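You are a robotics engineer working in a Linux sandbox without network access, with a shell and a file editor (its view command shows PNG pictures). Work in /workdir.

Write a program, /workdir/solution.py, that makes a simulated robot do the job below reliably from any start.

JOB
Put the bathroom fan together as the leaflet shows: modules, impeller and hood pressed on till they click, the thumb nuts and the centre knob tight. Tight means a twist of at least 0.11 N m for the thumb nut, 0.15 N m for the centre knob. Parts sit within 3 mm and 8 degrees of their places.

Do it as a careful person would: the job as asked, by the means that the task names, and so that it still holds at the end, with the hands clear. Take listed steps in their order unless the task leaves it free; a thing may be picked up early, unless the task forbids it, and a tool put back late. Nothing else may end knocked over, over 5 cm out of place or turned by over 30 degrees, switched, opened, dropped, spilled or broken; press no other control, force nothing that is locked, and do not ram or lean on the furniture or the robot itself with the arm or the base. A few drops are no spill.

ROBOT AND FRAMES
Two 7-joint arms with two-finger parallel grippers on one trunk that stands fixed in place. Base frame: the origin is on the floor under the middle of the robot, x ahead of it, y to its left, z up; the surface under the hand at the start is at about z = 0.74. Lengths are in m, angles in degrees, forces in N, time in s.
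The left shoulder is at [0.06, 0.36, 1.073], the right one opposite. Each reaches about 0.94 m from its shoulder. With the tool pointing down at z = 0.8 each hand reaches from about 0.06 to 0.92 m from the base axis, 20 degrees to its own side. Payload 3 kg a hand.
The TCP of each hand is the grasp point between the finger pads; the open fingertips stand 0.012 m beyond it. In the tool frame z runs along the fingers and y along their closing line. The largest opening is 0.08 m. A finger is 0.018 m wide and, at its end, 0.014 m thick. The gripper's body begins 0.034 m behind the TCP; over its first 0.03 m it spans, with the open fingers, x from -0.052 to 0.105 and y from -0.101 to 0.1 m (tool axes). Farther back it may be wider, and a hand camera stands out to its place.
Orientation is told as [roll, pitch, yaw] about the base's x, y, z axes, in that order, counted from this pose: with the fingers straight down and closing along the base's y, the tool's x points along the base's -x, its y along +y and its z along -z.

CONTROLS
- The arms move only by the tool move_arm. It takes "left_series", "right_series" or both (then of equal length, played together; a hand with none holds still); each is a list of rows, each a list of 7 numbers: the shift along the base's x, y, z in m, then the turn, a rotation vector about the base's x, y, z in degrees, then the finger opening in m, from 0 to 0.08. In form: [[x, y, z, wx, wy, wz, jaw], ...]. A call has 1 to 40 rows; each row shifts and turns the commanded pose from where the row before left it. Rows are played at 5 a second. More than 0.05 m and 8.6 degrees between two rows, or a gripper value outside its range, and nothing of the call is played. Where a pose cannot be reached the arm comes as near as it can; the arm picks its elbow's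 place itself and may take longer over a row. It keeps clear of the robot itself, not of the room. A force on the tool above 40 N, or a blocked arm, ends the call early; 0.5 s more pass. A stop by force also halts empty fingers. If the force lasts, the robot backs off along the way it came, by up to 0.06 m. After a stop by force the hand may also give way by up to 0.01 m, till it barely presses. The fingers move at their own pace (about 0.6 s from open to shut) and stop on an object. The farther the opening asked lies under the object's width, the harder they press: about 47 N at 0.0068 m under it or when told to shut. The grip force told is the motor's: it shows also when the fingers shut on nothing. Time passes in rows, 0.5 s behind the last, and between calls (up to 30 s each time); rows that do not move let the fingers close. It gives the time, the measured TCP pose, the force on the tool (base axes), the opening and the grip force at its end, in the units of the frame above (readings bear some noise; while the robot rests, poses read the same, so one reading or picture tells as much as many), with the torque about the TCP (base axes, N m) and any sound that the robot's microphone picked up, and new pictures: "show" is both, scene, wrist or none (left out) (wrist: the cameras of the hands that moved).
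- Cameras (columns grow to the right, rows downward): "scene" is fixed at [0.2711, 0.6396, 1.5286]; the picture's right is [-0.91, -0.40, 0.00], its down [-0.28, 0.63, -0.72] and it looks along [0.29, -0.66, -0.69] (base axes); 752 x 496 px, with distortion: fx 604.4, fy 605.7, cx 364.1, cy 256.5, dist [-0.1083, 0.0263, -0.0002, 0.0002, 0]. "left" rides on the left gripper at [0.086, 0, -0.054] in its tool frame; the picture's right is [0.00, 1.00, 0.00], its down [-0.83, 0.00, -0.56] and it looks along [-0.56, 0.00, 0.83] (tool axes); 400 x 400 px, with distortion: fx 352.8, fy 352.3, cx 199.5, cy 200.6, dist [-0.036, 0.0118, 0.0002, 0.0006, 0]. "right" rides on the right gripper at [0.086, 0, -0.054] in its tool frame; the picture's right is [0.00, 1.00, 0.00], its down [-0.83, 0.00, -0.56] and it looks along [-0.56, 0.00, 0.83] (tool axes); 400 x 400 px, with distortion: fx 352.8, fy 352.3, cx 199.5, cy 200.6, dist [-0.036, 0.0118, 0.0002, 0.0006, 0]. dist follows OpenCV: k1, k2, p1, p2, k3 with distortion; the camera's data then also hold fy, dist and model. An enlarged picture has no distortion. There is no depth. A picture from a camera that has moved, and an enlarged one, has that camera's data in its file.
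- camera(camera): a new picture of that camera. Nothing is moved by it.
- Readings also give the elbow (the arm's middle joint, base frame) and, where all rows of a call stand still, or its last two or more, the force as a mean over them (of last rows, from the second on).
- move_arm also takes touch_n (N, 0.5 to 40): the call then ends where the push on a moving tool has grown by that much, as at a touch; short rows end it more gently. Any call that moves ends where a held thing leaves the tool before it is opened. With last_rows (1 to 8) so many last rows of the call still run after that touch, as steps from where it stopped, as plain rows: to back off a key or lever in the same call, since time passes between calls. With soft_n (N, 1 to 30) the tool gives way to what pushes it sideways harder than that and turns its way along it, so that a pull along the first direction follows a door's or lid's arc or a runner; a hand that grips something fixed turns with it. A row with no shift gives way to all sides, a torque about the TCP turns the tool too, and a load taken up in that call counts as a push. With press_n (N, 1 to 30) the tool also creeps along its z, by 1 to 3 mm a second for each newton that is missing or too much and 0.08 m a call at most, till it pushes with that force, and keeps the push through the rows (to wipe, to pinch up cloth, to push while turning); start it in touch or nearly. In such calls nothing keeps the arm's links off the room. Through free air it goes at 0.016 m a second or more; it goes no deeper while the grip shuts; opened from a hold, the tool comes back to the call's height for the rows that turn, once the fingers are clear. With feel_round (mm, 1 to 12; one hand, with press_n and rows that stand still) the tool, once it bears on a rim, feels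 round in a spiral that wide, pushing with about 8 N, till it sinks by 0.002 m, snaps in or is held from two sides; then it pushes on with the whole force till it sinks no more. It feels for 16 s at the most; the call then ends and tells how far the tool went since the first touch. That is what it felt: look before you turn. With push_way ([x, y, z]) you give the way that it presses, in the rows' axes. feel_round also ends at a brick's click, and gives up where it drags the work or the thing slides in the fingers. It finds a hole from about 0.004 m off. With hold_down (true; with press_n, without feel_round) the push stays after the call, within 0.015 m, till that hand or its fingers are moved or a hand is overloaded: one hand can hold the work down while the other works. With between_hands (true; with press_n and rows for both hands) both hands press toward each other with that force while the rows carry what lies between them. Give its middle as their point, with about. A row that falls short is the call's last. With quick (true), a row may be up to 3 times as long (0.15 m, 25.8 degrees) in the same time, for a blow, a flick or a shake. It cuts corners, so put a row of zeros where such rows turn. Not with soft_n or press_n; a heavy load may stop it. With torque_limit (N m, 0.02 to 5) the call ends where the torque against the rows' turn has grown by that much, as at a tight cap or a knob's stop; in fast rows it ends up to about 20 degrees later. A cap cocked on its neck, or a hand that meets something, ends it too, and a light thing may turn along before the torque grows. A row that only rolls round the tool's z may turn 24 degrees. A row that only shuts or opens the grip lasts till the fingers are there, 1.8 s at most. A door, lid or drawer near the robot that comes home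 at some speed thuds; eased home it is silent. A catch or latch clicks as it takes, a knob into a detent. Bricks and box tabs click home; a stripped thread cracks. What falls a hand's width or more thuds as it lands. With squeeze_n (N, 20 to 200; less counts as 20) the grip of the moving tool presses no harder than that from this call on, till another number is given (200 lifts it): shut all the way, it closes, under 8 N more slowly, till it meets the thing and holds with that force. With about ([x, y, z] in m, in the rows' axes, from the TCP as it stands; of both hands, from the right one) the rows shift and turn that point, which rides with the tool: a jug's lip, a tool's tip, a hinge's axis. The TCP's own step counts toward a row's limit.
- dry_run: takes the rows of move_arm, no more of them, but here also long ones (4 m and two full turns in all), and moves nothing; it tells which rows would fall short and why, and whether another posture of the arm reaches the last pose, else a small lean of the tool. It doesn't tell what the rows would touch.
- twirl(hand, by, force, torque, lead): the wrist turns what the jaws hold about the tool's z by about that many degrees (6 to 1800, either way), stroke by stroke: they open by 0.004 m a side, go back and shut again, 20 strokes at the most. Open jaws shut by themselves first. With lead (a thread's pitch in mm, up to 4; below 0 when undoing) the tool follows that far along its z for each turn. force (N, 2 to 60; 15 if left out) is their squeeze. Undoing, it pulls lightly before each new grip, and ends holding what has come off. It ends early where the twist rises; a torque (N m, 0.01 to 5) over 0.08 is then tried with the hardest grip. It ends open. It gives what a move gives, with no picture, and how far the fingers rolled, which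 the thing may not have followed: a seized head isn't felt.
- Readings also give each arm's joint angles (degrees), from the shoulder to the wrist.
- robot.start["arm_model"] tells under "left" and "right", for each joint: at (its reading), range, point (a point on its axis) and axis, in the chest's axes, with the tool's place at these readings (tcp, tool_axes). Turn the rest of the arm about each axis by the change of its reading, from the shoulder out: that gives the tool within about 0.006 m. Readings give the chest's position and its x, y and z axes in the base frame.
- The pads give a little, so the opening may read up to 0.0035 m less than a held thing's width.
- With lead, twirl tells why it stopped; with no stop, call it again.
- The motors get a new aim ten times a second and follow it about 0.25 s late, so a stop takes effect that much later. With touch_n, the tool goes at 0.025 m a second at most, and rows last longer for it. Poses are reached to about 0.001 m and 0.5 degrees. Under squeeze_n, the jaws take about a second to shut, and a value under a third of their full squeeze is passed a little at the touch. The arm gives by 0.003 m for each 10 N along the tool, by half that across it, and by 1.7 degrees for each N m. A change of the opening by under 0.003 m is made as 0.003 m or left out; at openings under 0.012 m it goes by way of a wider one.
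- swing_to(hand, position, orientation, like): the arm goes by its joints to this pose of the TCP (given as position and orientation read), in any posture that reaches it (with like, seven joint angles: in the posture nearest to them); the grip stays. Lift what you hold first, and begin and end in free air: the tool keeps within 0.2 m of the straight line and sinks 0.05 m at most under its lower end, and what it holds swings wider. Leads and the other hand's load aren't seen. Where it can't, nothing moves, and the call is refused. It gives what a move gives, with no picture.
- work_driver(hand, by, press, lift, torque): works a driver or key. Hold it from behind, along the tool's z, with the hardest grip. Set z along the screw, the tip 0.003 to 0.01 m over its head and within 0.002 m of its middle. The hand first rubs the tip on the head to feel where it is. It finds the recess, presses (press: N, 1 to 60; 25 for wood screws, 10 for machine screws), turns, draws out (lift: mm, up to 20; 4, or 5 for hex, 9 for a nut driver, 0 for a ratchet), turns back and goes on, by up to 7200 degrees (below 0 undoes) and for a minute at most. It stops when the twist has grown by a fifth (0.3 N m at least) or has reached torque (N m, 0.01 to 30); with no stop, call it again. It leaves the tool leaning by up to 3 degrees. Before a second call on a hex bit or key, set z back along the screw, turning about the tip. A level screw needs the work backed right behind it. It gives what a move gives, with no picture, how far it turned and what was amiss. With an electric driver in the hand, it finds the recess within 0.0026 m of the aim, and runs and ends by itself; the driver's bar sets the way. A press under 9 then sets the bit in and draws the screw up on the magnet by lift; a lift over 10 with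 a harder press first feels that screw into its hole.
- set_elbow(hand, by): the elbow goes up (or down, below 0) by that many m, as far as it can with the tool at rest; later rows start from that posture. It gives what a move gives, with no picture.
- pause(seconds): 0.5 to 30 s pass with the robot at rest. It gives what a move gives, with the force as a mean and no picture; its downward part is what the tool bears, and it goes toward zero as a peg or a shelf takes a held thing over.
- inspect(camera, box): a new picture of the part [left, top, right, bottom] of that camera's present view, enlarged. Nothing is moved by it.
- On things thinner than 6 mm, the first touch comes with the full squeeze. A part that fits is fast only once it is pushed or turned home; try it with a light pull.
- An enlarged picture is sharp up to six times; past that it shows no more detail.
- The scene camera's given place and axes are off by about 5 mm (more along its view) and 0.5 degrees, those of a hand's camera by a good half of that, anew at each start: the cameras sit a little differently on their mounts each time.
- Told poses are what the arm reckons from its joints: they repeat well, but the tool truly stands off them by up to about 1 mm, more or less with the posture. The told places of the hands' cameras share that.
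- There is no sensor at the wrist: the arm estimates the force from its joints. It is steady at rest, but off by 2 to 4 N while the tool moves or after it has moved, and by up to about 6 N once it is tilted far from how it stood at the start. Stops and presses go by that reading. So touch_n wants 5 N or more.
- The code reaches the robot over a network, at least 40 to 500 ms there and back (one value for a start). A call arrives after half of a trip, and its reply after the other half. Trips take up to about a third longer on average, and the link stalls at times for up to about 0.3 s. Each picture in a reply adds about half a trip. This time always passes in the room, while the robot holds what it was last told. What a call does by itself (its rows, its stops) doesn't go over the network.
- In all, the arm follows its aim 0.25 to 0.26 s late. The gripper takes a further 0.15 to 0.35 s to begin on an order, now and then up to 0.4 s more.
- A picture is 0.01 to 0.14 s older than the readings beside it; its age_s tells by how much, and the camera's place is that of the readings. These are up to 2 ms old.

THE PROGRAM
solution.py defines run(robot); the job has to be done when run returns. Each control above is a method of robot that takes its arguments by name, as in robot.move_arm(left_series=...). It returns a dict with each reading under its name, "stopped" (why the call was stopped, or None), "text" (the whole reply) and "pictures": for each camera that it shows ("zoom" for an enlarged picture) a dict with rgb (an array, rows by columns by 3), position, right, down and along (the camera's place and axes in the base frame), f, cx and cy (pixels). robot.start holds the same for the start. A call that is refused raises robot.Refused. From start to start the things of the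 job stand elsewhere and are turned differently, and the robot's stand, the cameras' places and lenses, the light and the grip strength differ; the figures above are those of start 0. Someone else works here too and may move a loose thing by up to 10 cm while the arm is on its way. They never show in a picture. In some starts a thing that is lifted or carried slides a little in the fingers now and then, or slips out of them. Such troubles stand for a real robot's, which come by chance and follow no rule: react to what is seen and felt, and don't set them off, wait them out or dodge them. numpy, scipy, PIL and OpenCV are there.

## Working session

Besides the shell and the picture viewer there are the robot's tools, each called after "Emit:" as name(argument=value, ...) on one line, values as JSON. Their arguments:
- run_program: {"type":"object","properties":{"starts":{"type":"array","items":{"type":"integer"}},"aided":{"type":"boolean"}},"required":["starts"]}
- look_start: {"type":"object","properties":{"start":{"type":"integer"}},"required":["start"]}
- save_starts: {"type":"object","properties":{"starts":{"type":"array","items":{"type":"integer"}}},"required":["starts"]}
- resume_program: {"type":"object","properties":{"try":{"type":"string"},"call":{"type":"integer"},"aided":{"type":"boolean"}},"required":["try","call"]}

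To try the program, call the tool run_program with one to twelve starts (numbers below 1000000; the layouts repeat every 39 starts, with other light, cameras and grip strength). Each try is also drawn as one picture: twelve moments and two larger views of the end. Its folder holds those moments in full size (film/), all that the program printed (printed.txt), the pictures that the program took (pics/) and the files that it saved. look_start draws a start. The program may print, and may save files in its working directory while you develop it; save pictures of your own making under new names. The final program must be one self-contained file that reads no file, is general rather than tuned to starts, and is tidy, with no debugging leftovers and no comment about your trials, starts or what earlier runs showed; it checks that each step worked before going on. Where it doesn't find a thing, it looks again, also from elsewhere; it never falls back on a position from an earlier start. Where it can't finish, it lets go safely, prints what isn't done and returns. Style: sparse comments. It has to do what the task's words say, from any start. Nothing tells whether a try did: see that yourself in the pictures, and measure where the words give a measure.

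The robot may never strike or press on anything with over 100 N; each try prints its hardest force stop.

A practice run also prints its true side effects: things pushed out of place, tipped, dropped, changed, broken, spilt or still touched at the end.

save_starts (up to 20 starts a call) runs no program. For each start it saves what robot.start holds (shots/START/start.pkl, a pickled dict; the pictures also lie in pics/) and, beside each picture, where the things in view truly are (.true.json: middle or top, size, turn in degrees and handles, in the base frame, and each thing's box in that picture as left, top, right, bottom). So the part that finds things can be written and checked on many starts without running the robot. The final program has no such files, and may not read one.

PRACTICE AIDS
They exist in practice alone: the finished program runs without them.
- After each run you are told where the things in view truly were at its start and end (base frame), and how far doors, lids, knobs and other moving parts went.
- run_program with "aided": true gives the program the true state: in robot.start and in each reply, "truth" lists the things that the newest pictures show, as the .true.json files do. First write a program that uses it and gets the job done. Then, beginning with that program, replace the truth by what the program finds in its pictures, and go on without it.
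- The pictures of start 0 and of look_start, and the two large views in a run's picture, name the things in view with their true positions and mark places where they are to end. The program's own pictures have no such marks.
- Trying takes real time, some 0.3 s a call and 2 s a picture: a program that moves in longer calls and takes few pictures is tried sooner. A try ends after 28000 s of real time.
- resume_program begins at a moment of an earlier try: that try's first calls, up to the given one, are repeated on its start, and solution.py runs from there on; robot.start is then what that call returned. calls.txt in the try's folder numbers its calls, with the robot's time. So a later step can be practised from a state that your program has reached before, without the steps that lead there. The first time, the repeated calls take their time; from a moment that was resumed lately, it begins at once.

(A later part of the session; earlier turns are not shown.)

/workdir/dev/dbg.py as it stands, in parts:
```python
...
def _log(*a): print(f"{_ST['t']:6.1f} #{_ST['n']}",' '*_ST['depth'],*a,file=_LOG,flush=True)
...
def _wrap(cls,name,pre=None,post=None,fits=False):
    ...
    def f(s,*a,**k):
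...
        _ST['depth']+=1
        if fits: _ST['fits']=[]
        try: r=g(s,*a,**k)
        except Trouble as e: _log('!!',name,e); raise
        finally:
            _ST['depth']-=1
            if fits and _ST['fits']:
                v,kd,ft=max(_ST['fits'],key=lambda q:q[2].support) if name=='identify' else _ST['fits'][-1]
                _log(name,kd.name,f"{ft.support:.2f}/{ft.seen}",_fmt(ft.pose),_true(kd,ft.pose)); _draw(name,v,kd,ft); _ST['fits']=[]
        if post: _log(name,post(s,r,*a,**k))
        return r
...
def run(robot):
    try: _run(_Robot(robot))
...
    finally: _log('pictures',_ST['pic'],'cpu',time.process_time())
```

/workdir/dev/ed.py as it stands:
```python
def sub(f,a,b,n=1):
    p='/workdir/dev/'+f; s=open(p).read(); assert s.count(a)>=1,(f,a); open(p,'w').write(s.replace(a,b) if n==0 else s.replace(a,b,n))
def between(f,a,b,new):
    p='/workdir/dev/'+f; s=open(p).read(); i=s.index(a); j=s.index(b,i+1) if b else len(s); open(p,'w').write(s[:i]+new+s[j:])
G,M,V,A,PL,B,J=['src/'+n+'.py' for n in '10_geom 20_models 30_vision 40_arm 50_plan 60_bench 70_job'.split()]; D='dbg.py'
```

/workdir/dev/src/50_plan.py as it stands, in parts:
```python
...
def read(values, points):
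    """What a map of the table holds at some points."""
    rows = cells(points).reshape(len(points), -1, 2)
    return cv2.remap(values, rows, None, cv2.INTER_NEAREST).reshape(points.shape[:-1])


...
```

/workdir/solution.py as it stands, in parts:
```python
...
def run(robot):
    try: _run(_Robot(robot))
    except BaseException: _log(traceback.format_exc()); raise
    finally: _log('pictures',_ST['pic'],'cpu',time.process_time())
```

Emit:
run_program(starts=[0,1,2,3,4,7,8,9,10,11,12,13], aided=true)

```text
start 0: the program crashed; ended at 117 s after 83 calls; force stops 0; side effects: none; picture: runs/032_start0/film.png
truly, at the start (base frame, m): fan back plate middle [0.643, -0.136, 0.758], turned -74.0 degrees; rubber bush middle [0.507, 0.246, 0.745], turned -17.0 degrees; rubber bush middle [0.482, -0.21, 0.745], turned 127.0 degrees; rubber bush middle [0.508, 0.056, 0.745], turned -85.0 degrees; fan motor middle [0.659, 0.05, 0.769], turned -90.0 degrees; capacitor middle [0.457, -0.005, 0.757], turned -139.0 degrees; filter mat middle [0.864, -0.491, 0.748], turned 101.0 degrees; front disc middle [0.486, -0.35, 0.748], turned 80.0 degrees; thumb nut middle [0.501, 0.133, 0.746], turned -161.0 degrees; thumb nut middle [0.742, 0.102, 0.746], turned 144.0 degrees; thumb nut middle [0.525, 0.021, 0.746], turned 91.0 degrees; impeller middle [0.732, 0.26, 0.753], turned -150.0 degrees; timer module middle [0.743, 0.039, 0.751], turned -174.0 degrees; humidity module middle [0.469, -0.158, 0.751], turned -82.0 degrees; fan hood middle [0.675, -0.385, 0.801], turned -91.0 degrees; centre knob middle [0.491, -0.534, 0.749], turned 58.0 degrees
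truly, at the end (base frame, m): fan back plate middle [0.643, -0.136, 0.758], turned -74.0 degrees; rubber bush middle [0.507, 0.246, 0.745], turned -17.0 degrees; rubber bush middle [0.482, -0.21, 0.745], turned 127.0 degrees; rubber bush middle [0.508, 0.056, 0.745], turned -85.0 degrees; fan motor middle [0.659, 0.05, 0.769], turned -90.0 degrees; capacitor middle [0.457, -0.005, 0.757], turned -139.0 degrees; filter mat middle [0.864, -0.491, 0.748], turned 101.0 degrees; front disc middle [0.486, -0.35, 0.748], turned 80.0 degrees; thumb nut middle [0.501, 0.133, 0.746], turned -161.0 degrees; thumb nut middle [0.742, 0.102, 0.746], turned 144.0 degrees; thumb nut middle [0.525, 0.021, 0.746], turned 91.0 degrees; impeller middle [0.732, 0.26, 0.753], turned -150.0 degrees; timer module middle [0.743, 0.039, 0.751], turned -174.0 degrees; humidity module middle [0.469, -0.158, 0.751], turned -82.0 degrees; fan hood middle [0.675, -0.385, 0.801], turned -91.0 degrees; centre knob middle [0.491, -0.534, 0.749], turned 58.0 degrees
Traceback (most recent call last):
  File "solution.py", line 1489, in run
    try: _run(_Robot(robot))
         ~~~~^^^^^^^^^^^^^^^
  File "solution.py", line 1394, in run
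    job.assemble()
    ~~~~~~~~~~~~^^
  File "solution.py", line 1383, in assemble
    self.install(seat)
    ~~~~~~~~~~~~^^^^^^
  File "solution.py", line 1440, in f
    try: r=g(s,*a,**k)
           ~^^^^^^^^^^
  File "solution.py", line 1296, in install
    self.make_room()
    ~~~~~~~~~~~~~~^^
  File "solution.py", line 1218, in make_room
    self.slide(step)
    ~~~~~~~~~~^^^^^^
  File "solution.py", line 1437, in f
    if pre and (m:=pre(s,*a,**k)): _log(name,m)
                ^^^^^^^^^^^^^^^^
ValueError: The truth value of an array with more than one element is ambiguous. Use a.any() or a.all()

start 1: the program ran to its end; ended at 1754 s after 585 calls; force stops 0; side effects: none; picture: runs/032_start1/film.png
truly, at the start (base frame, m): fan back plate middle [0.608, 0.009, 0.758], turned 72.0 degrees; rubber bush middle [0.571, 0.238, 0.745], turned 106.0 degrees; rubber bush middle [0.695, 0.255, 0.745], turned 137.0 degrees; rubber bush middle [0.625, 0.406, 0.745], turned -114.0 degrees; fan motor middle [0.809, 0.123, 0.769], turned -81.0 degrees; capacitor middle [0.671, 0.354, 0.757], turned 121.0 degrees; filter mat middle [0.739, -0.454, 0.748], turned -48.0 degrees; front disc middle [0.53, -0.227, 0.748], turned -84.0 degrees; thumb nut middle [0.621, 0.303, 0.746], turned -171.0 degrees; thumb nut middle [0.772, 0.307, 0.746], turned 26.0 degrees; thumb nut middle [0.905, 0.323, 0.746], turned -16.0 degrees; impeller middle [0.758, 0.422, 0.753], turned 4.0 degrees; timer module middle [0.517, 0.236, 0.751], turned -75.0 degrees; humidity module middle [0.789, 0.254, 0.751], turned 162.0 degrees; fan hood middle [0.759, -0.242, 0.801], turned -88.0 degrees; centre knob middle [0.518, -0.353, 0.749], turned 11.0 degrees
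truly, at the end (base frame, m): fan back plate middle [0.576, 0.009, 0.758], turned 72.0 degrees; rubber bush middle [0.617, 0.046, 0.755], turned 75.0 degrees; rubber bush middle [0.524, 0.027, 0.755], turned 135.0 degrees; rubber bush middle [0.588, -0.045, 0.755], turned -139.0 degrees; fan motor middle [0.587, 0.019, 0.777], turned -48.0 degrees; capacitor middle [0.634, -0.009, 0.761], turned 103.0 degrees; front disc middle [0.576, 0.009, 0.848], turned -73.0 degrees; thumb nut middle [0.524, 0.026, 0.769], turned -172.0 degrees; thumb nut middle [0.588, -0.044, 0.769], turned -12.0 degrees; thumb nut middle [0.617, 0.046, 0.769], turned -116.0 degrees; impeller middle [0.577, 0.009, 0.801], turned -29.0 degrees; timer module middle [0.505, -0.023, 0.763], turned -108.0 degrees; humidity module middle [0.538, 0.077, 0.763], turned 72.0 degrees; fan hood middle [0.576, 0.009, 0.805], turned -108.0 degrees; centre knob middle [0.576, 0.009, 0.865], turned 36.0 degrees
the rubber bush does not go on
not done: []

start 2: the program crashed; ended at 159 s after 93 calls; force stops 0; side effects: none; picture: runs/032_start2/film.png
truly, at the start (base frame, m): fan back plate middle [0.71, -0.1, 0.758], turned -90.0 degrees; rubber bush middle [0.566, 0.199, 0.745], turned -84.0 degrees; rubber bush middle [0.555, -0.066, 0.745], turned 156.0 degrees; rubber bush middle [0.634, 0.243, 0.745], turned -20.0 degrees; fan motor middle [0.75, 0.087, 0.769], turned 119.0 degrees; capacitor middle [0.592, 0.053, 0.757], turned -88.0 degrees; filter mat middle [0.773, -0.566, 0.748], turned -109.0 degrees; front disc middle [0.605, -0.319, 0.748], turned 177.0 degrees; thumb nut middle [0.899, 0.12, 0.746], turned -19.0 degrees; thumb nut middle [0.572, -0.004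, 0.746], turned -6.0 degrees; thumb nut middle [0.619, 0.196, 0.746], turned 154.0 degrees; impeller middle [0.757, 0.295, 0.753], turned 36.0 degrees; timer module middle [0.669, 0.402, 0.751], turned -161.0 degrees; humidity module middle [0.603, 0.346, 0.751], turned 75.0 degrees; fan hood middle [0.821, -0.336, 0.801], turned -107.0 degrees; centre knob middle [0.554, -0.485, 0.749], turned -35.0 degrees
truly, at the end (base frame, m): fan back plate middle [0.71, -0.1, 0.758], turned -90.0 degrees; rubber bush middle [0.566, 0.199, 0.745], turned -84.0 degrees; rubber bush middle [0.649, -0.55, 0.745], turned 111.0 degrees; rubber bush middle [0.634, 0.243, 0.745], turned -20.0 degrees; fan motor middle [0.75, 0.087, 0.769], turned 119.0 degrees; capacitor middle [0.592, 0.053, 0.757], turned -88.0 degrees; filter mat middle [0.773, -0.566, 0.748], turned -109.0 degrees; front disc middle [0.605, -0.319, 0.748], turned 177.0 degrees; thumb nut middle [0.899, 0.12, 0.746], turned -19.0 degrees; thumb nut middle [0.649, -0.47, 0.746], turned -22.0 degrees; thumb nut middle [0.619, 0.196, 0.746], turned 154.0 degrees; impeller middle [0.757, 0.295, 0.753], turned 36.0 degrees; timer module middle [0.669, 0.402, 0.751], turned -161.0 degrees; humidity module middle [0.603, 0.346, 0.751], turned 75.0 degrees; fan hood middle [0.821, -0.336, 0.801], turned -107.0 degrees; centre knob middle [0.554, -0.485, 0.749], turned -35.0 degrees
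Traceback (most recent call last):
  File "solution.py", line 1489, in run
    try: _run(_Robot(robot))
         ~~~~^^^^^^^^^^^^^^^
  File "solution.py", line 1394, in run
    job.assemble()
    ~~~~~~~~~~~~^^
  File "solution.py", line 1383, in assemble
    self.install(seat)
    ~~~~~~~~~~~~^^^^^^
  File "solution.py", line 1440, in f
    try: r=g(s,*a,**k)
           ~^^^^^^^^^^
  File "solution.py", line 1296, in install
    self.make_room()
    ~~~~~~~~~~~~~~^^
  File "solution.py", line 1218, in make_room
    self.slide(step)
    ~~~~~~~~~~^^^^^^
  File "solution.py", line 1437, in f
    if pre and (m:=pre(s,*a,**k)): _log(name,m)
                ^^^^^^^^^^^^^^^^
ValueError: The truth value of an array with more than one element is ambiguous. Use a.any() or a.all()

start 3: the program crashed; ended at 80 s after 58 calls; force stops 0; side effects: none; picture: runs/032_start3/film.png
truly, at the start (base frame, m): fan back plate middle [0.663, 0.043, 0.758], turned -89.0 degrees; rubber bush middle [0.79, 0.141, 0.745], turned 128.0 degrees; rubber bush middle [0.508, 0.376, 0.745], turned 49.0 degrees; rubber bush middle [0.528, 0.103, 0.745], turned -153.0 degrees; fan motor middle [0.716, 0.242, 0.769], turned -28.0 degrees; capacitor middle [0.612, 0.449, 0.757], turned 12.0 degrees; filter mat middle [0.841, -0.36, 0.748], turned 76.0 degrees; front disc middle [0.573, -0.173, 0.748], turned -83.0 degrees; thumb nut middle [0.601, 0.338, 0.746], turned 50.0 degrees; thumb nut middle [0.567, 0.276, 0.746], turned -6.0 degrees; thumb nut middle [0.488, 0.245, 0.746], turned 59.0 degrees; impeller middle [0.787, 0.449, 0.753], turned 145.0 degrees; timer module middle [0.513, 0.182, 0.751], turned 151.0 degrees; humidity module middle [0.496, 0.47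, 0.751], turned -147.0 degrees; fan hood middle [0.775, -0.172, 0.801], turned -95.0 degrees; centre knob middle [0.549, -0.31, 0.749], turned -119.0 degrees
truly, at the end (base frame, m): fan back plate middle [0.663, 0.043, 0.758], turned -89.0 degrees; rubber bush middle [0.79, 0.141, 0.745], turned 128.0 degrees; rubber bush middle [0.508, 0.376, 0.745], turned 49.0 degrees; rubber bush middle [0.528, 0.103, 0.745], turned -153.0 degrees; fan motor middle [0.716, 0.242, 0.769], turned -28.0 degrees; capacitor middle [0.612, 0.449, 0.757], turned 12.0 degrees; filter mat middle [0.841, -0.36, 0.748], turned 76.0 degrees; front disc middle [0.573, -0.173, 0.748], turned -83.0 degrees; thumb nut middle [0.601, 0.338, 0.746], turned 50.0 degrees; thumb nut middle [0.567, 0.276, 0.746], turned -6.0 degrees; thumb nut middle [0.488, 0.245, 0.746], turned 59.0 degrees; impeller middle [0.787, 0.449, 0.753], turned 145.0 degrees; timer module middle [0.513, 0.182, 0.751], turned 151.0 degrees; humidity module middle [0.496, 0.47, 0.751], turned -147.0 degrees; fan hood middle [0.775, -0.172, 0.801], turned -95.0 degrees; centre knob middle [0.549, -0.31, 0.749], turned -119.0 degrees
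Traceback (most recent call last):
  File "solution.py", line 1489, in run
    try: _run(_Robot(robot))
         ~~~~^^^^^^^^^^^^^^^
  File "solution.py", line 1394, in run
    job.assemble()
    ~~~~~~~~~~~~^^
  File "solution.py", line 1383, in assemble
    self.install(seat)
    ~~~~~~~~~~~~^^^^^^
  File "solution.py", line 1440, in f
    try: r=g(s,*a,**k)
           ~^^^^^^^^^^
  File "solution.py", line 1296, in install
    self.make_room()
    ~~~~~~~~~~~~~~^^
  File "solution.py", line 1218, in make_room
    self.slide(step)
    ~~~~~~~~~~^^^^^^
  File "solution.py", line 1437, in f
    if pre and (m:=pre(s,*a,**k)): _log(name,m)
                ^^^^^^^^^^^^^^^^
ValueError: The truth value of an array with more than one element is ambiguous. Use a.any() or a.all()

start 4: the program crashed; ended at 95 s after 52 calls; force stops 0; side effects: none; picture: runs/032_start4/film.png
truly, at the start (base frame, m): fan back plate middle [0.729, 0.073, 0.758], turned -88.0 degrees; rubber bush middle [0.555, 0.153, 0.745], turned 157.0 degrees; rubber bush middle [0.611, 0.232, 0.745], turned 158.0 degrees; rubber bush middle [0.543, 0.399, 0.745], turned -77.0 degrees; fan motor middle [0.84, 0.246, 0.769], turned -95.0 degrees; capacitor middle [0.878, 0.375, 0.757], turned -23.0 degrees; filter mat middle [0.603, -0.421, 0.748], turned -115.0 degrees; front disc middle [0.596, -0.182, 0.748], turned -14.0 degrees; thumb nut middle [0.875, 0.072, 0.746], turned -131.0 degrees; thumb nut middle [0.546, 0.298, 0.746], turned -138.0 degrees; thumb nut middle [0.6, 0.405, 0.746], turned 89.0 degrees; impeller middle [0.759, 0.393, 0.753], turned -97.0 degrees; timer module middle [0.745, 0.209, 0.751], turned -161.0 degrees; humidity module middle [0.611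, 0.333, 0.751], turned 123.0 degrees; fan hood middle [0.813, -0.211, 0.801], turned -87.0 degrees; centre knob middle [0.558, 0.015, 0.749], turned 129.0 degrees
truly, at the end (base frame, m): fan back plate middle [0.729, 0.073, 0.758], turned -88.0 degrees; rubber bush middle [0.555, 0.153, 0.745], turned 157.0 degrees; rubber bush middle [0.611, 0.232, 0.745], turned 158.0 degrees; rubber bush middle [0.543, 0.399, 0.745], turned -77.0 degrees; fan motor middle [0.84, 0.246, 0.769], turned -95.0 degrees; capacitor middle [0.878, 0.375, 0.757], turned -23.0 degrees; filter mat middle [0.603, -0.421, 0.748], turned -115.0 degrees; front disc middle [0.596, -0.182, 0.748], turned -14.0 degrees; thumb nut middle [0.875, 0.072, 0.746], turned -131.0 degrees; thumb nut middle [0.546, 0.298, 0.746], turned -138.0 degrees; thumb nut middle [0.6, 0.405, 0.746], turned 89.0 degrees; impeller middle [0.759, 0.393, 0.753], turned -97.0 degrees; timer module middle [0.745, 0.209, 0.751], turned -161.0 degrees; humidity module middle [0.611, 0.333, 0.751], turned 123.0 degrees; fan hood middle [0.813, -0.211, 0.801], turned -87.0 degrees; centre knob middle [0.558, 0.015, 0.749], turned 129.0 degrees
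Traceback (most recent call last):
  File "solution.py", line 1489, in run
    try: _run(_Robot(robot))
         ~~~~^^^^^^^^^^^^^^^
  File "solution.py", line 1394, in run
    job.assemble()
    ~~~~~~~~~~~~^^
  File "solution.py", line 1383, in assemble
    self.install(seat)
    ~~~~~~~~~~~~^^^^^^
  File "solution.py", line 1440, in f
    try: r=g(s,*a,**k)
           ~^^^^^^^^^^
  File "solution.py", line 1296, in install
    self.make_room()
    ~~~~~~~~~~~~~~^^
  File "solution.py", line 1218, in make_room
    self.slide(step)
    ~~~~~~~~~~^^^^^^
  File "solution.py", line 1437, in f
    if pre and (m:=pre(s,*a,**k)): _log(name,m)
                ^^^^^^^^^^^^^^^^
ValueError: The truth value of an array with more than one element is ambiguous. Use a.any() or a.all()

start 7: the program crashed; ended at 133 s after 89 calls; force stops 0; side effects: none; picture: runs/032_start7/film.png
truly, at the start (base frame, m): fan back plate middle [0.806, -0.04, 0.758], turned 70.0 degrees; rubber bush middle [0.657, 0.066, 0.745], turned -95.0 degrees; rubber bush middle [0.596, 0.222, 0.745], turned 46.0 degrees; rubber bush middle [0.695, 0.254, 0.745], turned 29.0 degrees; fan motor middle [0.826, 0.18, 0.769], turned 13.0 degrees; capacitor middle [0.646, 0.147, 0.757], turned 120.0 degrees; filter mat middle [0.744, -0.536, 0.748], turned -103.0 degrees; front disc middle [0.671, -0.268, 0.748], turned -90.0 degrees; thumb nut middle [0.614, -0.014, 0.746], turned -164.0 degrees; thumb nut middle [0.642, 0.222, 0.746], turned -81.0 degrees; thumb nut middle [0.655, -0.117, 0.746], turned -9.0 degrees; impeller middle [0.899, 0.336, 0.753], turned 64.0 degrees; timer module middle [0.719, 0.178, 0.751], turned 58.0 degrees; humidity module middle [0.843,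 0.442, 0.751], turned 47.0 degrees; fan hood middle [0.856, -0.312, 0.801], turned 180.0 degrees; centre knob middle [0.582, -0.424, 0.749], turned -106.0 degrees
truly, at the end (base frame, m): fan back plate middle [0.806, -0.04, 0.758], turned 70.0 degrees; rubber bush middle [0.59, -0.16, 0.745], turned -109.0 degrees; rubber bush middle [0.596, 0.222, 0.745], turned 46.0 degrees; rubber bush middle [0.695, 0.254, 0.745], turned 29.0 degrees; fan motor middle [0.826, 0.18, 0.769], turned 13.0 degrees; capacitor middle [0.646, 0.147, 0.757], turned 120.0 degrees; filter mat middle [0.744, -0.536, 0.748], turned -103.0 degrees; front disc middle [0.671, -0.268, 0.748], turned -90.0 degrees; thumb nut middle [0.67, -0.42, 0.746], turned 166.0 degrees; thumb nut middle [0.642, 0.222, 0.746], turned -81.0 degrees; thumb nut middle [0.655, -0.117, 0.746], turned -9.0 degrees; impeller middle [0.899, 0.336, 0.753], turned 64.0 degrees; timer module middle [0.719, 0.178, 0.751], turned 58.0 degrees; humidity module middle [0.843, 0.442, 0.751], turned 47.0 degrees; fan hood middle [0.856, -0.312, 0.801], turned 180.0 degrees; centre knob middle [0.582, -0.424, 0.749], turned -106.0 degrees
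Traceback (most recent call last):
  File "solution.py", line 1489, in run
    try: _run(_Robot(robot))
         ~~~~^^^^^^^^^^^^^^^
  File "solution.py", line 1394, in run
    job.assemble()
    ~~~~~~~~~~~~^^
  File "solution.py", line 1383, in assemble
    self.install(seat)
    ~~~~~~~~~~~~^^^^^^
  File "solution.py", line 1440, in f
    try: r=g(s,*a,**k)
           ~^^^^^^^^^^
  File "solution.py", line 1296, in install
    self.make_room()
    ~~~~~~~~~~~~~~^^
  File "solution.py", line 1218, in make_room
    self.slide(step)
    ~~~~~~~~~~^^^^^^
  File "solution.py", line 1437, in f
    if pre and (m:=pre(s,*a,**k)): _log(name,m)
                ^^^^^^^^^^^^^^^^
ValueError: The truth value of an array with more than one element is ambiguous. Use a.any() or a.all()

start 8: the program crashed; ended at 1212 s after 441 calls; force stops 0; side effects: none; picture: runs/032_start8/film.png
truly, at the start (base frame, m): fan back plate middle [0.671, -0.103, 0.758], turned 0.0 degrees; rubber bush middle [0.603, 0.353, 0.745], turned -43.0 degrees; rubber bush middle [0.526, 0.339, 0.745], turned -34.0 degrees; rubber bush middle [0.922, 0.278, 0.745], turned 142.0 degrees; fan motor middle [0.695, 0.103, 0.769], turned 30.0 degrees; capacitor middle [0.509, 0.21, 0.757], turned 10.0 degrees; filter mat middle [0.846, -0.538, 0.748], turned 83.0 degrees; front disc middle [0.544, -0.31, 0.748], turned -83.0 degrees; thumb nut middle [0.501, 0.006, 0.746], turned 24.0 degrees; thumb nut middle [0.627, 0.273, 0.746], turned 52.0 degrees; thumb nut middle [0.662, 0.221, 0.746], turned -158.0 degrees; impeller middle [0.729, 0.382, 0.753], turned -93.0 degrees; timer module middle [0.562, 0.154, 0.751], turned 78.0 degrees; humidity module middle [0.618, 0.438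, 0.751], turned -63.0 degrees; fan hood middle [0.739, -0.345, 0.801], turned -85.0 degrees; centre knob middle [0.658, -0.548, 0.749], turned 114.0 degrees
truly, at the end (base frame, m): fan back plate middle [0.698, -0.077, 0.758], turned -56.0 degrees; rubber bush middle [0.648, -0.053, 0.755], turned -83.0 degrees; rubber bush middle [0.743, -0.046, 0.755], turned -119.0 degrees; rubber bush middle [0.701, -0.131, 0.755], turned 119.0 degrees; fan motor middle [0.709, -0.068, 0.777], turned -55.0 degrees; capacitor middle [0.509, 0.21, 0.757], turned 10.0 degrees; filter mat middle [0.846, -0.538, 0.748], turned 83.0 degrees; front disc middle [0.544, -0.31, 0.748], turned -83.0 degrees; thumb nut middle [0.743, -0.046, 0.769], turned -27.0 degrees; thumb nut middle [0.702, -0.132, 0.769], turned -60.0 degrees; thumb nut middle [0.648, -0.053, 0.769], turned 103.0 degrees; impeller middle [0.729, 0.382, 0.753], turned -93.0 degrees; timer module middle [0.562, 0.154, 0.751], turned 78.0 degrees; fan hood middle [0.739, -0.345, 0.801], turned -85.0 degrees; centre knob middle [0.658, -0.548, 0.749], turned 114.0 degrees; fan leaflet middle [1.023, -0.18, 0.873], turned -82.0 degrees
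the left hand was stopped: out of reach
the left hand was stopped: out of reach
the thumb nut does not get tight
the thumb nut does not get tight
Traceback (most recent call last):
  File "solution.py", line 1489, in run
    try: _run(_Robot(robot))
         ~~~~^^^^^^^^^^^^^^^
  File "solution.py", line 1394, in run
    job.assemble()
    ~~~~~~~~~~~~^^
  File "solution.py", line 1383, in assemble
    self.install(seat)
    ~~~~~~~~~~~~^^^^^^
  File "solution.py", line 1440, in f
    try: r=g(s,*a,**k)
           ~^^^^^^^^^^
  File "solution.py", line 1296, in install
    self.make_room()
    ~~~~~~~~~~~~~~^^
  File "solution.py", line 1218, in make_room
    self.slide(step)
    ~~~~~~~~~~^^^^^^
  File "solution.py", line 1437, in f
    if pre and (m:=pre(s,*a,**k)): _log(name,m)
                ^^^^^^^^^^^^^^^^
ValueError: The truth value of an array with more than one element is ambiguous. Use a.any() or a.all()

start 9: the program crashed; ended at 79 s after 61 calls; force stops 0; side effects: none; picture: runs/032_start9/film.png
truly, at the start (base frame, m): fan back plate middle [0.625, 0.059, 0.758], turned -82.0 degrees; rubber bush middle [0.493, 0.15, 0.745], turned -160.0 degrees; rubber bush middle [0.468, 0.107, 0.745], turned -151.0 degrees; rubber bush middle [0.559, 0.229, 0.745], turned 13.0 degrees; fan motor middle [0.679, 0.279, 0.769], turned -72.0 degrees; capacitor middle [0.569, 0.275, 0.757], turned -8.0 degrees; filter mat middle [0.834, -0.39, 0.748], turned -87.0 degrees; front disc middle [0.522, -0.134, 0.748], turned -1.0 degrees; thumb nut middle [0.823, 0.249, 0.746], turned 92.0 degrees; thumb nut middle [0.817, 0.114, 0.746], turned -128.0 degrees; thumb nut middle [0.785, 0.513, 0.746], turned -113.0 degrees; impeller middle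 [0.664, 0.422, 0.753], turned -75.0 degrees; timer module middle [0.537, 0.414, 0.751], turned 159.0 degrees; humidity module middle [0.829, 0.401, 0.751], turned -160.0 degrees; fan hood middle [0.722, -0.165, 0.801], turned -99.0 degrees; centre knob middle [0.625, -0.401, 0.749], turned -171.0 degrees
truly, at the end (base frame, m): fan back plate middle [0.625, 0.059, 0.758], turned -82.0 degrees; rubber bush middle [0.559, 0.229, 0.745], turned 13.0 degrees; fan motor middle [0.679, 0.279, 0.769], turned -72.0 degrees; capacitor middle [0.569, 0.275, 0.757], turned -8.0 degrees; filter mat middle [0.834, -0.39, 0.748], turned -87.0 degrees; front disc middle [0.522, -0.134, 0.748], turned -1.0 degrees; thumb nut middle [0.823, 0.249, 0.746], turned 92.0 degrees; thumb nut middle [0.817, 0.114, 0.746], turned -128.0 degrees; thumb nut middle [0.785, 0.513, 0.746], turned -113.0 degrees; impeller middle [0.664, 0.422, 0.753], turned -75.0 degrees; timer module middle [0.537, 0.414, 0.751], turned 159.0 degrees; humidity module middle [0.829, 0.401, 0.751], turned -160.0 degrees; fan hood middle [0.722, -0.165, 0.801], turned -99.0 degrees; centre knob middle [0.625, -0.401, 0.749], turned -171.0 degrees
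Traceback (most recent call last):
  File "solution.py", line 1489, in run
    try: _run(_Robot(robot))
         ~~~~^^^^^^^^^^^^^^^
  File "solution.py", line 1394, in run
    job.assemble()
    ~~~~~~~~~~~~^^
  File "solution.py", line 1383, in assemble
    self.install(seat)
    ~~~~~~~~~~~~^^^^^^
  File "solution.py", line 1440, in f
    try: r=g(s,*a,**k)
           ~^^^^^^^^^^
  File "solution.py", line 1296, in install
    self.make_room()
    ~~~~~~~~~~~~~~^^
  File "solution.py", line 1218, in make_room
    self.slide(step)
    ~~~~~~~~~~^^^^^^
  File "solution.py", line 1437, in f
    if pre and (m:=pre(s,*a,**k)): _log(name,m)
                ^^^^^^^^^^^^^^^^
ValueError: The truth value of an array with more than one element is ambiguous. Use a.any() or a.all()

start 10: the program crashed; ended at 121 s after 76 calls; force stops 0; side effects: none; picture: runs/032_start10/film.png
truly, at the start (base frame, m): fan back plate middle [0.725, -0.086, 0.758], turned 99.0 degrees; rubber bush middle [0.536, 0.237, 0.745], turned -31.0 degrees; rubber bush middle [0.814, 0.101, 0.745], turned 102.0 degrees; rubber bush middle [0.597, 0.217, 0.745], turned 154.0 degrees; fan motor middle [0.734, 0.096, 0.769], turned -94.0 degrees; capacitor middle [0.536, -0.01, 0.757], turned 15.0 degrees; filter mat middle [0.853, -0.535, 0.748], turned 122.0 degrees; front disc middle [0.586, -0.398, 0.748], turned 0.0 degrees; thumb nut middle [0.83, 0.17, 0.746], turned 49.0 degrees; thumb nut middle [0.874, 0.033, 0.746], turned 51.0 degrees; thumb nut middle [0.587, 0.173, 0.746], turned -40.0 degrees; impeller middle [0.831, 0.288, 0.753], turned 160.0 degrees; timer module middle [0.645, 0.23, 0.751], turned 92.0 degrees; humidity module middle [0.63, 0.351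, 0.751], turned 25.0 degrees; fan hood middle [0.789, -0.305, 0.801], turned -92.0 degrees; centre knob middle [0.662, -0.591, 0.749], turned 68.0 degrees
truly, at the end (base frame, m): fan back plate middle [0.725, -0.086, 0.758], turned 99.0 degrees; rubber bush middle [0.536, 0.237, 0.745], turned -31.0 degrees; rubber bush middle [0.814, 0.101, 0.745], turned 102.0 degrees; rubber bush middle [0.597, 0.217, 0.745], turned 154.0 degrees; fan motor middle [0.604, -0.25, 0.769], turned -91.0 degrees; capacitor middle [0.536, -0.01, 0.757], turned 15.0 degrees; filter mat middle [0.853, -0.535, 0.748], turned 122.0 degrees; front disc middle [0.586, -0.398, 0.748], turned 0.0 degrees; thumb nut middle [0.83, 0.17, 0.746], turned 49.0 degrees; thumb nut middle [0.874, 0.033, 0.746], turned 51.0 degrees; thumb nut middle [0.587, 0.173, 0.746], turned -40.0 degrees; impeller middle [0.831, 0.288, 0.753], turned 160.0 degrees; timer module middle [0.645, 0.23, 0.751], turned 92.0 degrees; humidity module middle [0.63, 0.351, 0.751], turned 25.0 degrees; fan hood middle [0.789, -0.305, 0.801], turned -92.0 degrees; centre knob middle [0.662, -0.591, 0.749], turned 68.0 degrees
Traceback (most recent call last):
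  File "solution.py", line 1489, in run
    try: _run(_Robot(robot))
         ~~~~^^^^^^^^^^^^^^^
  File "solution.py", line 1394, in run
    job.assemble()
    ~~~~~~~~~~~~^^
  File "solution.py", line 1383, in assemble
    self.install(seat)
    ~~~~~~~~~~~~^^^^^^
  File "solution.py", line 1440, in f
    try: r=g(s,*a,**k)
           ~^^^^^^^^^^
  File "solution.py", line 1296, in install
    self.make_room()
    ~~~~~~~~~~~~~~^^
  File "solution.py", line 1218, in make_room
    self.slide(step)
    ~~~~~~~~~~^^^^^^
  File "solution.py", line 1437, in f
    if pre and (m:=pre(s,*a,**k)): _log(name,m)
                ^^^^^^^^^^^^^^^^
ValueError: The truth value of an array with more than one element is ambiguous. Use a.any() or a.all()

start 11: the program crashed; ended at 112 s after 66 calls; force stops 0; side effects: none; picture: runs/032_start11/film.png
truly, at the start (base frame, m): fan back plate middle [0.67, -0.15, 0.758], turned 93.0 degrees; rubber bush middle [0.614, 0.128, 0.745], turned -36.0 degrees; rubber bush middle [0.662, 0.201, 0.745], turned -58.0 degrees; rubber bush middle [0.689, 0.123, 0.745], turned 73.0 degrees; fan motor middle [0.901, 0.077, 0.769], turned 173.0 degrees; capacitor middle [0.686, -0.006, 0.757], turned 12.0 degrees; filter mat middle [0.88, -0.593, 0.748], turned -10.0 degrees; front disc middle [0.646, -0.396, 0.748], turned -180.0 degrees; thumb nut middle [0.804, -0.163, 0.746], turned 0.0 degrees; thumb nut middle [0.681, 0.35, 0.746], turned 148.0 degrees; thumb nut middle [0.809, -0.119, 0.746], turned -145.0 degrees; impeller middle [0.853, 0.206, 0.753], turned 101.0 degrees; timer module middle [0.681, 0.269, 0.751], turned -2.0 degrees; humidity module middle [0.701, 0.056, 0.751], turned -69.0 degrees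; fan hood middle [0.828, -0.403, 0.801], turned -93.0 degrees; centre knob middle [0.659, -0.571, 0.749], turned 112.0 degrees
truly, at the end (base frame, m): fan back plate middle [0.67, -0.15, 0.758], turned 93.0 degrees; rubber bush middle [0.614, 0.128, 0.745], turned -36.0 degrees; rubber bush middle [0.662, 0.201, 0.745], turned -58.0 degrees; rubber bush middle [0.689, 0.123, 0.745], turned 73.0 degrees; fan motor middle [0.901, 0.077, 0.769], turned 173.0 degrees; capacitor middle [0.686, -0.006, 0.757], turned 12.0 degrees; filter mat middle [0.88, -0.593, 0.748], turned -10.0 degrees; front disc middle [0.646, -0.396, 0.748], turned -180.0 degrees; thumb nut middle [0.804, -0.163, 0.746], turned 0.0 degrees; thumb nut middle [0.681, 0.35, 0.746], turned 148.0 degrees; thumb nut middle [0.809, -0.119, 0.746], turned -145.0 degrees; impeller middle [0.853, 0.206, 0.753], turned 101.0 degrees; timer module middle [0.681, 0.269, 0.751], turned -2.0 degrees; humidity module middle [0.701, 0.056, 0.751], turned -69.0 degrees; fan hood middle [0.828, -0.403, 0.801], turned -93.0 degrees; centre knob middle [0.659, -0.571, 0.749], turned 112.0 degrees
Traceback (most recent call last):
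  File "solution.py", line 1489, in run
    try: _run(_Robot(robot))
         ~~~~^^^^^^^^^^^^^^^
  File "solution.py", line 1394, in run
    job.assemble()
    ~~~~~~~~~~~~^^
  File "solution.py", line 1383, in assemble
    self.install(seat)
    ~~~~~~~~~~~~^^^^^^
  File "solution.py", line 1440, in f
    try: r=g(s,*a,**k)
           ~^^^^^^^^^^
  File "solution.py", line 1296, in install
    self.make_room()
    ~~~~~~~~~~~~~~^^
  File "solution.py", line 1218, in make_room
    self.slide(step)
    ~~~~~~~~~~^^^^^^
  File "solution.py", line 1437, in f
    if pre and (m:=pre(s,*a,**k)): _log(name,m)
                ^^^^^^^^^^^^^^^^
ValueError: The truth value of an array with more than one element is ambiguous. Use a.any() or a.all()

start 12: the program crashed; ended at 134 s after 78 calls; force stops 0; side effects: none; picture: runs/032_start12/film.png
truly, at the start (base frame, m): fan back plate middle [0.615, -0.054, 0.758], turned -93.0 degrees; rubber bush middle [0.473, 0.128, 0.745], turned 173.0 degrees; rubber bush middle [0.666, 0.091, 0.745], turned -142.0 degrees; rubber bush middle [0.427, -0.089, 0.745], turned 8.0 degrees; fan motor middle [0.752, 0.131, 0.769], turned 99.0 degrees; capacitor middle [0.463, 0.089, 0.757], turned 121.0 degrees; filter mat middle [0.817, -0.463, 0.748], turned 63.0 degrees; front disc middle [0.472, -0.262, 0.748], turned 94.0 degrees; thumb nut middle [0.475, 0.027, 0.746], turned -65.0 degrees; thumb nut middle [0.6, 0.123, 0.746], turned 127.0 degrees; thumb nut middle [0.548, 0.405, 0.746], turned 162.0 degrees; impeller middle [0.726, 0.323, 0.753], turned 6.0 degrees; timer module middle [0.63, 0.331, 0.751], turned -106.0 degrees; humidity module middle [0.482, 0.288, 0.751], turned -90.0 degrees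; fan hood middle [0.684, -0.265, 0.801], turned 87.0 degrees; centre knob middle [0.476, -0.422, 0.749], turned 16.0 degrees
truly, at the end (base frame, m): fan back plate middle [0.615, -0.054, 0.758], turned -93.0 degrees; rubber bush middle [0.473, 0.128, 0.745], turned 173.0 degrees; rubber bush middle [0.662, 0.199, 0.745], turned -158.0 degrees; rubber bush middle [0.427, -0.089, 0.745], turned 8.0 degrees; fan motor middle [0.752, 0.131, 0.769], turned 99.0 degrees; capacitor middle [0.463, 0.089, 0.757], turned 121.0 degrees; filter mat middle [0.817, -0.463, 0.748], turned 63.0 degrees; front disc middle [0.472, -0.262, 0.748], turned 94.0 degrees; thumb nut middle [0.475, 0.027, 0.746], turned -65.0 degrees; thumb nut middle [0.6, 0.123, 0.746], turned 127.0 degrees; thumb nut middle [0.548, 0.405, 0.746], turned 162.0 degrees; impeller middle [0.726, 0.323, 0.753], turned 6.0 degrees; timer module middle [0.63, 0.331, 0.751], turned -106.0 degrees; humidity module middle [0.482, 0.288, 0.751], turned -90.0 degrees; fan hood middle [0.684, -0.265, 0.801], turned 87.0 degrees; centre knob middle [0.476, -0.422, 0.749], turned 16.0 degrees
Traceback (most recent call last):
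  File "solution.py", line 1489, in run
    try: _run(_Robot(robot))
         ~~~~^^^^^^^^^^^^^^^
  File "solution.py", line 1394, in run
    job.assemble()
    ~~~~~~~~~~~~^^
  File "solution.py", line 1383, in assemble
    self.install(seat)
    ~~~~~~~~~~~~^^^^^^
  File "solution.py", line 1440, in f
    try: r=g(s,*a,**k)
           ~^^^^^^^^^^
  File "solution.py", line 1296, in install
    self.make_room()
    ~~~~~~~~~~~~~~^^
  File "solution.py", line 1218, in make_room
    self.slide(step)
    ~~~~~~~~~~^^^^^^
  File "solution.py", line 1437, in f
    if pre and (m:=pre(s,*a,**k)): _log(name,m)
                ^^^^^^^^^^^^^^^^
ValueError: The truth value of an array with more than one element is ambiguous. Use a.any() or a.all()

start 13: the program crashed; ended at 89 s after 67 calls; force stops 0; side effects: none; picture: runs/032_start13/film.png
truly, at the start (base frame, m): fan back plate middle [0.66, -0.1, 0.758], turned -90.0 degrees; rubber bush middle [0.504, 0.091, 0.745], turned -112.0 degrees; rubber bush middle [0.622, 0.051, 0.745], turned -59.0 degrees; rubber bush middle [0.695, 0.028, 0.745], turned 88.0 degrees; capacitor middle [0.773, 0.187, 0.757], turned 144.0 degrees; filter mat middle [0.733, -0.491, 0.748], turned -88.0 degrees; front disc middle [0.547, -0.448, 0.748], turned -90.0 degrees; thumb nut middle [0.488, -0.106, 0.746], turned -2.0 degrees; thumb nut middle [0.497, 0.177, 0.746], turned -86.0 degrees; thumb nut middle [0.609, 0.148, 0.746], turned 169.0 degrees; impeller middle [0.844, 0.297, 0.753], turned -170.0 degrees; timer module middle [0.747, 0.089, 0.751], turned 107.0 degrees; humidity module middle [0.834, 0.188, 0.751], turned -161.0 degrees; fan hood middle [0.742, -0.312, 0.801], turned -85.0 degrees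; centre knob middle [0.864, -0.51, 0.749], turned 35.0 degrees
truly, at the end (base frame, m): fan back plate middle [0.66, -0.1, 0.758], turned -90.0 degrees; rubber bush middle [0.504, 0.091, 0.745], turned -112.0 degrees; rubber bush middle [0.622, 0.051, 0.745], turned -59.0 degrees; rubber bush middle [0.695, 0.028, 0.745], turned 88.0 degrees; fan motor middle [0.619, 0.362, 0.769], turned -124.0 degrees; capacitor middle [0.773, 0.187, 0.757], turned 144.0 degrees; filter mat middle [0.733, -0.491, 0.748], turned -88.0 degrees; front disc middle [0.547, -0.448, 0.748], turned -90.0 degrees; thumb nut middle [0.488, -0.106, 0.746], turned -2.0 degrees; thumb nut middle [0.497, 0.177, 0.746], turned -86.0 degrees; thumb nut middle [0.609, 0.148, 0.746], turned 169.0 degrees; impeller middle [0.844, 0.297, 0.753], turned -170.0 degrees; timer module middle [0.747, 0.089, 0.751], turned 107.0 degrees; humidity module middle [0.834, 0.188, 0.751], turned -161.0 degrees; fan hood middle [0.742, -0.312, 0.801], turned -85.0 degrees; centre knob middle [0.864, -0.51, 0.749], turned 35.0 degrees
Traceback (most recent call last):
  File "solution.py", line 1489, in run
    try: _run(_Robot(robot))
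         ~~~~^^^^^^^^^^^^^^^
  File "solution.py", line 1394, in run
    job.assemble()
    ~~~~~~~~~~~~^^
  File "solution.py", line 1383, in assemble
    self.install(seat)
    ~~~~~~~~~~~~^^^^^^
  File "solution.py", line 1440, in f
    try: r=g(s,*a,**k)
           ~^^^^^^^^^^
  File "solution.py", line 1296, in install
    self.make_room()
    ~~~~~~~~~~~~~~^^
  File "solution.py", line 1218, in make_room
    self.slide(step)
    ~~~~~~~~~~^^^^^^
  File "solution.py", line 1437, in f
    if pre and (m:=pre(s,*a,**k)): _log(name,m)
                ^^^^^^^^^^^^^^^^
ValueError: The truth value of an array with more than one element is ambiguous. Use a.any() or a.all()
```

```bash
cd /workdir && python3 - <<'P'
exec(open('/workdir/dev/ed.py').read())
sub(D,"if pre and (m:=pre(s,*a,**k)): _log(name,m)","if pre and (m:=str(pre(s,*a,**k))): _log(name,m)")
sub(D,"    except BaseException: _log(traceback.format_exc()); raise","    except Exception as e: _log(traceback.format_exc()); print('CRASH',repr(e))")
P
grep -v "identify\|scan" runs/032_start1/log.txt | grep "install\|feel\|!!\|ERR\|twirl (10\|tighten\|  >" | cut -c1-175 | head -90
```

```text
  88.3 #63  install ======== rubber bush
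 106.4 #71    see_load True ERR bush prior[-0.6  0.  -0. ] raw[ 0.5  0.  -0.2] used[-0.4  0.  -0. ] hold [-0.1  0.  13.5] gap 12.9
 113.3 #73    feel True z 23.1 part 9.6 F[-1.   0.4  2.4] gap 15.1
 118.3 #80  install ======== rubber bush
 133.4 #87    see_load True ERR bush prior[-1.4  0.7 -0.7] raw[-0.6  0.7 -0. ] used[-1.1  0.7 -0.7] hold [-0.4  0.1 14.1] gap 12.2
 139.9 #89    feel False z 24.1 part 10.0 F[-2.6  1.7  6.8] gap 14.5
 144.4 #96  install ======== rubber bush
 156.9 #103    see_load True ERR bush prior[-0.7  0.8  0.6] raw[-0.7  0.8  1.2] used[-0.6  0.8  0.6] hold [-0.4 -0.  13.8] gap 12.8
 161.1 #105    feel True z 50.8 part 37.0 F[-1.8 -0.6  1.3] gap 12.8
 162.7 #108    see_load True ERR bush prior[-0.4  1.4  0.3] raw[0.  1.4 0.5] used[0.  1.4 0.5] hold [-0.8 -0.  13.6] gap 12.8
 167.0 #110    feel True z 50.1 part 36.5 F[-1.3 -0.1  1.9] gap 12.8
 168.7 #113    see_load True ERR bush prior[0.2 0.7 0.2] raw[0.2 0.7 0.2] used[0.2 0.7 0.2] hold [-0.9 -0.  13.6] gap 12.8
 173.0 #115    feel True z 50.2 part 36.6 F[-1.2  0.8  0.2] gap 12.8
 174.7 #118    see_load True ERR bush prior[-0.7  0.8  0.1] raw[-0.8  0.8  0.1] used[-0.8  0.8  0.1] hold [-0.8 -0.  13.6] gap 12.8
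 178.9 #120    feel True z 50.8 part 37.2 F[0.2 0.8 1.4] gap 12.8
 180.5 #123    see_load True ERR bush prior[-0.2  0.5 -0.1] raw[ 0.4  0.5 -0.3] used[ 0.4  0.5 -0.3] hold [-1.4 -0.  13.7] gap 12.8
 184.8 #125    feel True z 50.8 part 37.0 F[0.9 1.3 2.5] gap 12.8
 186.4 #128    see_load True ERR bush prior[0.7 0.1 0.3] raw[0.2 0.1 0.5] used[0.2 0.1 0.5] hold [-0.9 -0.  13.6] gap 12.8
 190.9 #130    feel True z 50.8 part 37.2 F[-0.6 -0.3  0.5] gap 12.8
 190.9 #130    !! insert the rubber bush does not go on
 190.9 #130   !! install the rubber bush does not go on
 194.6 #133    see_load True ERR bush prior[0.5 0.3 0. ] raw[ 0.6  0.3 -0.4] used[0.4 0.3 0. ] hold [-0.8 -0.  13.6] gap 12.8
 197.4 #134    feel True z 13.7 part 0.1 F[0.3 0.8 1.9] gap 12.8
 200.2 #138  install ======== rubber bush
 210.4 #145    see_load True ERR bush prior[0.4 0.9 0.3] raw[0.9 0.9 0.4] used[0.5 0.9 0.3] hold [ 0.1  0.  13.4] gap 12.6
 217.2 #147    feel True z 23.2 part 9.8 F[-0.7  1.   3. ] gap 14.8
 222.8 #155  install ======== motor
 237.6 #163    see_load True ERR motor prior[ 1.7  0.1 -0. ] raw[ 2.  -0.2  0.3] used[ 1.9  0.  -0. ] hold [ 4.5 -0.  29.4] gap 41.1
 243.2 #165    feel True z 37.7 part 7.9 F[-1.4 -0.5  0.2] gap 41.1
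 248.9 #173  install ======== thumb nut
 261.6 #180    see_load True ERR nut prior[1.1 0.7 0.3] raw[0.6 0.1 0.7] used[1.1 0.3 0.3] hold [-0.1 -0.3 13.9] gap 17.9
 266.6 #182    feel True z 41.4 part 27.5 F[-0.5  0.1  0.9] gap 17.9
 506.7 #217   tighten fan 70.0 rel 128 z 0.769
 514.8 #226   tighten fan 70.0 rel 126 z 0.769 tcp 37.4 
 529.1 #229   twirl (10, 0.13, 50) (0.0, True) [547.6  29.2  62.3] y-97  
 530.1 #232  install ======== thumb nut
 543.4 #239    see_load True ERR nut prior[1.2 0.5 0.7] raw[ 0.2 -0.   1.2] used[1.  0.2 0.7] hold [ 0.8 -0.3 13.5] gap 18.4
 548.4 #241    feel True z 41.2 part 27.7 F[0.2 0.5 0.9] gap 17.9
 770.7 #273   tighten fan 69.0 rel -78 z 0.769
 777.8 #281   tighten fan 69.0 rel -78 z 0.769 tcp 37.7 
 792.2 #284   twirl (10, 0.13, 50) (1.0, True) [604.2 -46.5  62.7] y83  
 793.3 #287  install ======== thumb nut
 813.8 #295    see_load True ERR nut prior[-0.1  0.7  0.2] raw[-0.5 -0.2  0.7] used[0.5 0.2 0.2] hold [ 5.7 -0.5 15.8] gap 18.9
 818.9 #297    feel True z 44.6 part 27.8 F[-1.9 -1.5  1.5] gap 18.9
1084.1 #333   tighten fan 73.0 rel -173 z 0.769
1091.5 #341   tighten fan 74.0 rel 174 z 0.769 tcp 39.2 
1105.4 #344   twirl (10, 0.13, 50) (0.0, True) [626.7  46.2  64.3] y-86  
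1106.5 #347  install ======== humidity module
1129.8 #358    see_load True ERR module prior[-0.1 -1.   0.1] raw[-0.1 -0.5  0.6] used[ 0.6 -0.7  0.1] hold [  1.7 -17.7   7.3] gap 35.5
1132.6 #359    feel True z 18.4 part 10.8 F[-0.2  0.6  0.8] gap 35.5
1149.5 #369    see_load True ERR module prior[-0.4  0.1  0. ] raw[-0.9 -0.5  1.9] used[-0.5  0.   0. ] hold [-20.9  -0.2  24.4] gap 35.5
1152.4 #370    feel True z 30.9 part -0.0 F[-0.2 -2.3  4.4] gap 35.5
1170.5 #381    see_load True ERR module prior[0.1 0.3 0. ] raw[-0.4 -0.4  1.3] used[0.3 0.2 0. ] hold [-0.2 -0.2 33. ] gap 21.3
1175.0 #383    feel True z 43.6 part 10.6 F[-0.4 -0.8  1. ] gap 21.3
1179.1 #388       > ['heard: snap']
1182.2 #393  install ======== timer module
1196.8 #399    see_load True ERR module prior[ 0.7 -0.7  1.2] raw[-0.6 -0.6  2.3] used[ 0.4 -0.7  1.2] hold [-21.6   0.   24. ] gap 35.2
1199.4 #400    feel True z 32.8 part 1.6 F[-1.7 -3.4  2.8] gap 35.2
1214.8 #411    see_load True ERR module prior[ 0.8  1.2 -0.2] raw[ 0.9  0.7 -0.2] used[ 0.8  1.1 -0.2] hold [ 0.2  0.  32.5] gap 21.3
1219.3 #413    feel True z 44.4 part 11.9 F[ 0.5  0.2 -0.3] gap 21.3
1224.2 #419       > ['heard: snap']
1227.6 #424  install ======== capacitor
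1241.2 #431    see_load True ERR capacitor prior[ 0.3 -0.2  0. ] raw[-0.1 -0.6  0.8] used[ 0.6 -0.4  0. ] hold [-0.3 -0.4 34.3] gap 18.5
1246.7 #433    feel True z 38.3 part 4.0 F[ 0.3 -0.5  2.7] gap 18.5
1252.0 #441  install ======== impeller
1270.3 #449    see_load True ERR impeller prior[ 0.  -0.2  0. ] raw[ 0.9 -0.6 -0.4] used[ 0.2 -0.5  0. ] hold [ 0.1 -0.3 28.1] gap 32.1
1275.8 #451    feel True z 77.5 part 49.4 F[-0.7 -1.   1.5] gap 32.1
1279.9 #456       > ['heard: snap']
1282.7 #461  install ======== hood
1306.4 #470    see_load True ERR hood prior[ 1.3 -0.9 -0.4] raw[ 0.6 -0.  -0.2] used[ 0.9 -0.4 -0.4] hold [-24.7   0.3  93.9] gap 29.2
1311.8 #472    feel True z 102.3 part 5.3 F[-0.5  0.5 -0.2] gap 29.2
1316.0 #477       > ['heard: snap']
1319.3 #482  install ======== filter mat
1337.7 #490    see_load True ERR mat prior[-0.9  0.1 -0.6] raw[-0.4  0.5 -0.2] used[-0.3  0.3 -0.6] hold [-2.4  0.2 18.5] gap 46.7
1345.7 #492    feel True z 101.0 part 82.3 F[-0.4  0.1 -0.5] gap 46.7
1351.5 #500  install ======== front disc
1367.5 #508    see_load True ERR disc prior[-0.6 -0.5 -0.4] raw[-0.6  0.  -0.1] used[-0.3 -0.2 -0.4] hold [ 0.3  0.2 18.2] gap 38.9
1373.8 #510    feel True z 118.4 part 100.2 F[-0.2 -0.9 -1.2] gap 38.9
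1379.3 #518  install ======== centre knob
1393.5 #525    see_load True ERR knob prior[ 0.  -0.1 -1.8] raw[-0.5  0.5 -1.2] used[ 0.1  0.  -1.8] hold [-0.1  0.1 15.8] gap 24.7
1397.9 #527    feel True z 138.0 part 122.2 F[1.2 0.5 0.6] gap 24.7
1725.3 #569   tighten fan 72.0 rel -33 z 0.865
1733.2 #578   tighten fan 72.0 rel -38 z 0.865 tcp 134.8 
1747.5 #581   twirl (10, 0.17, 50) (0.0, True) [576.8  10.8 159.9] y-89  
```

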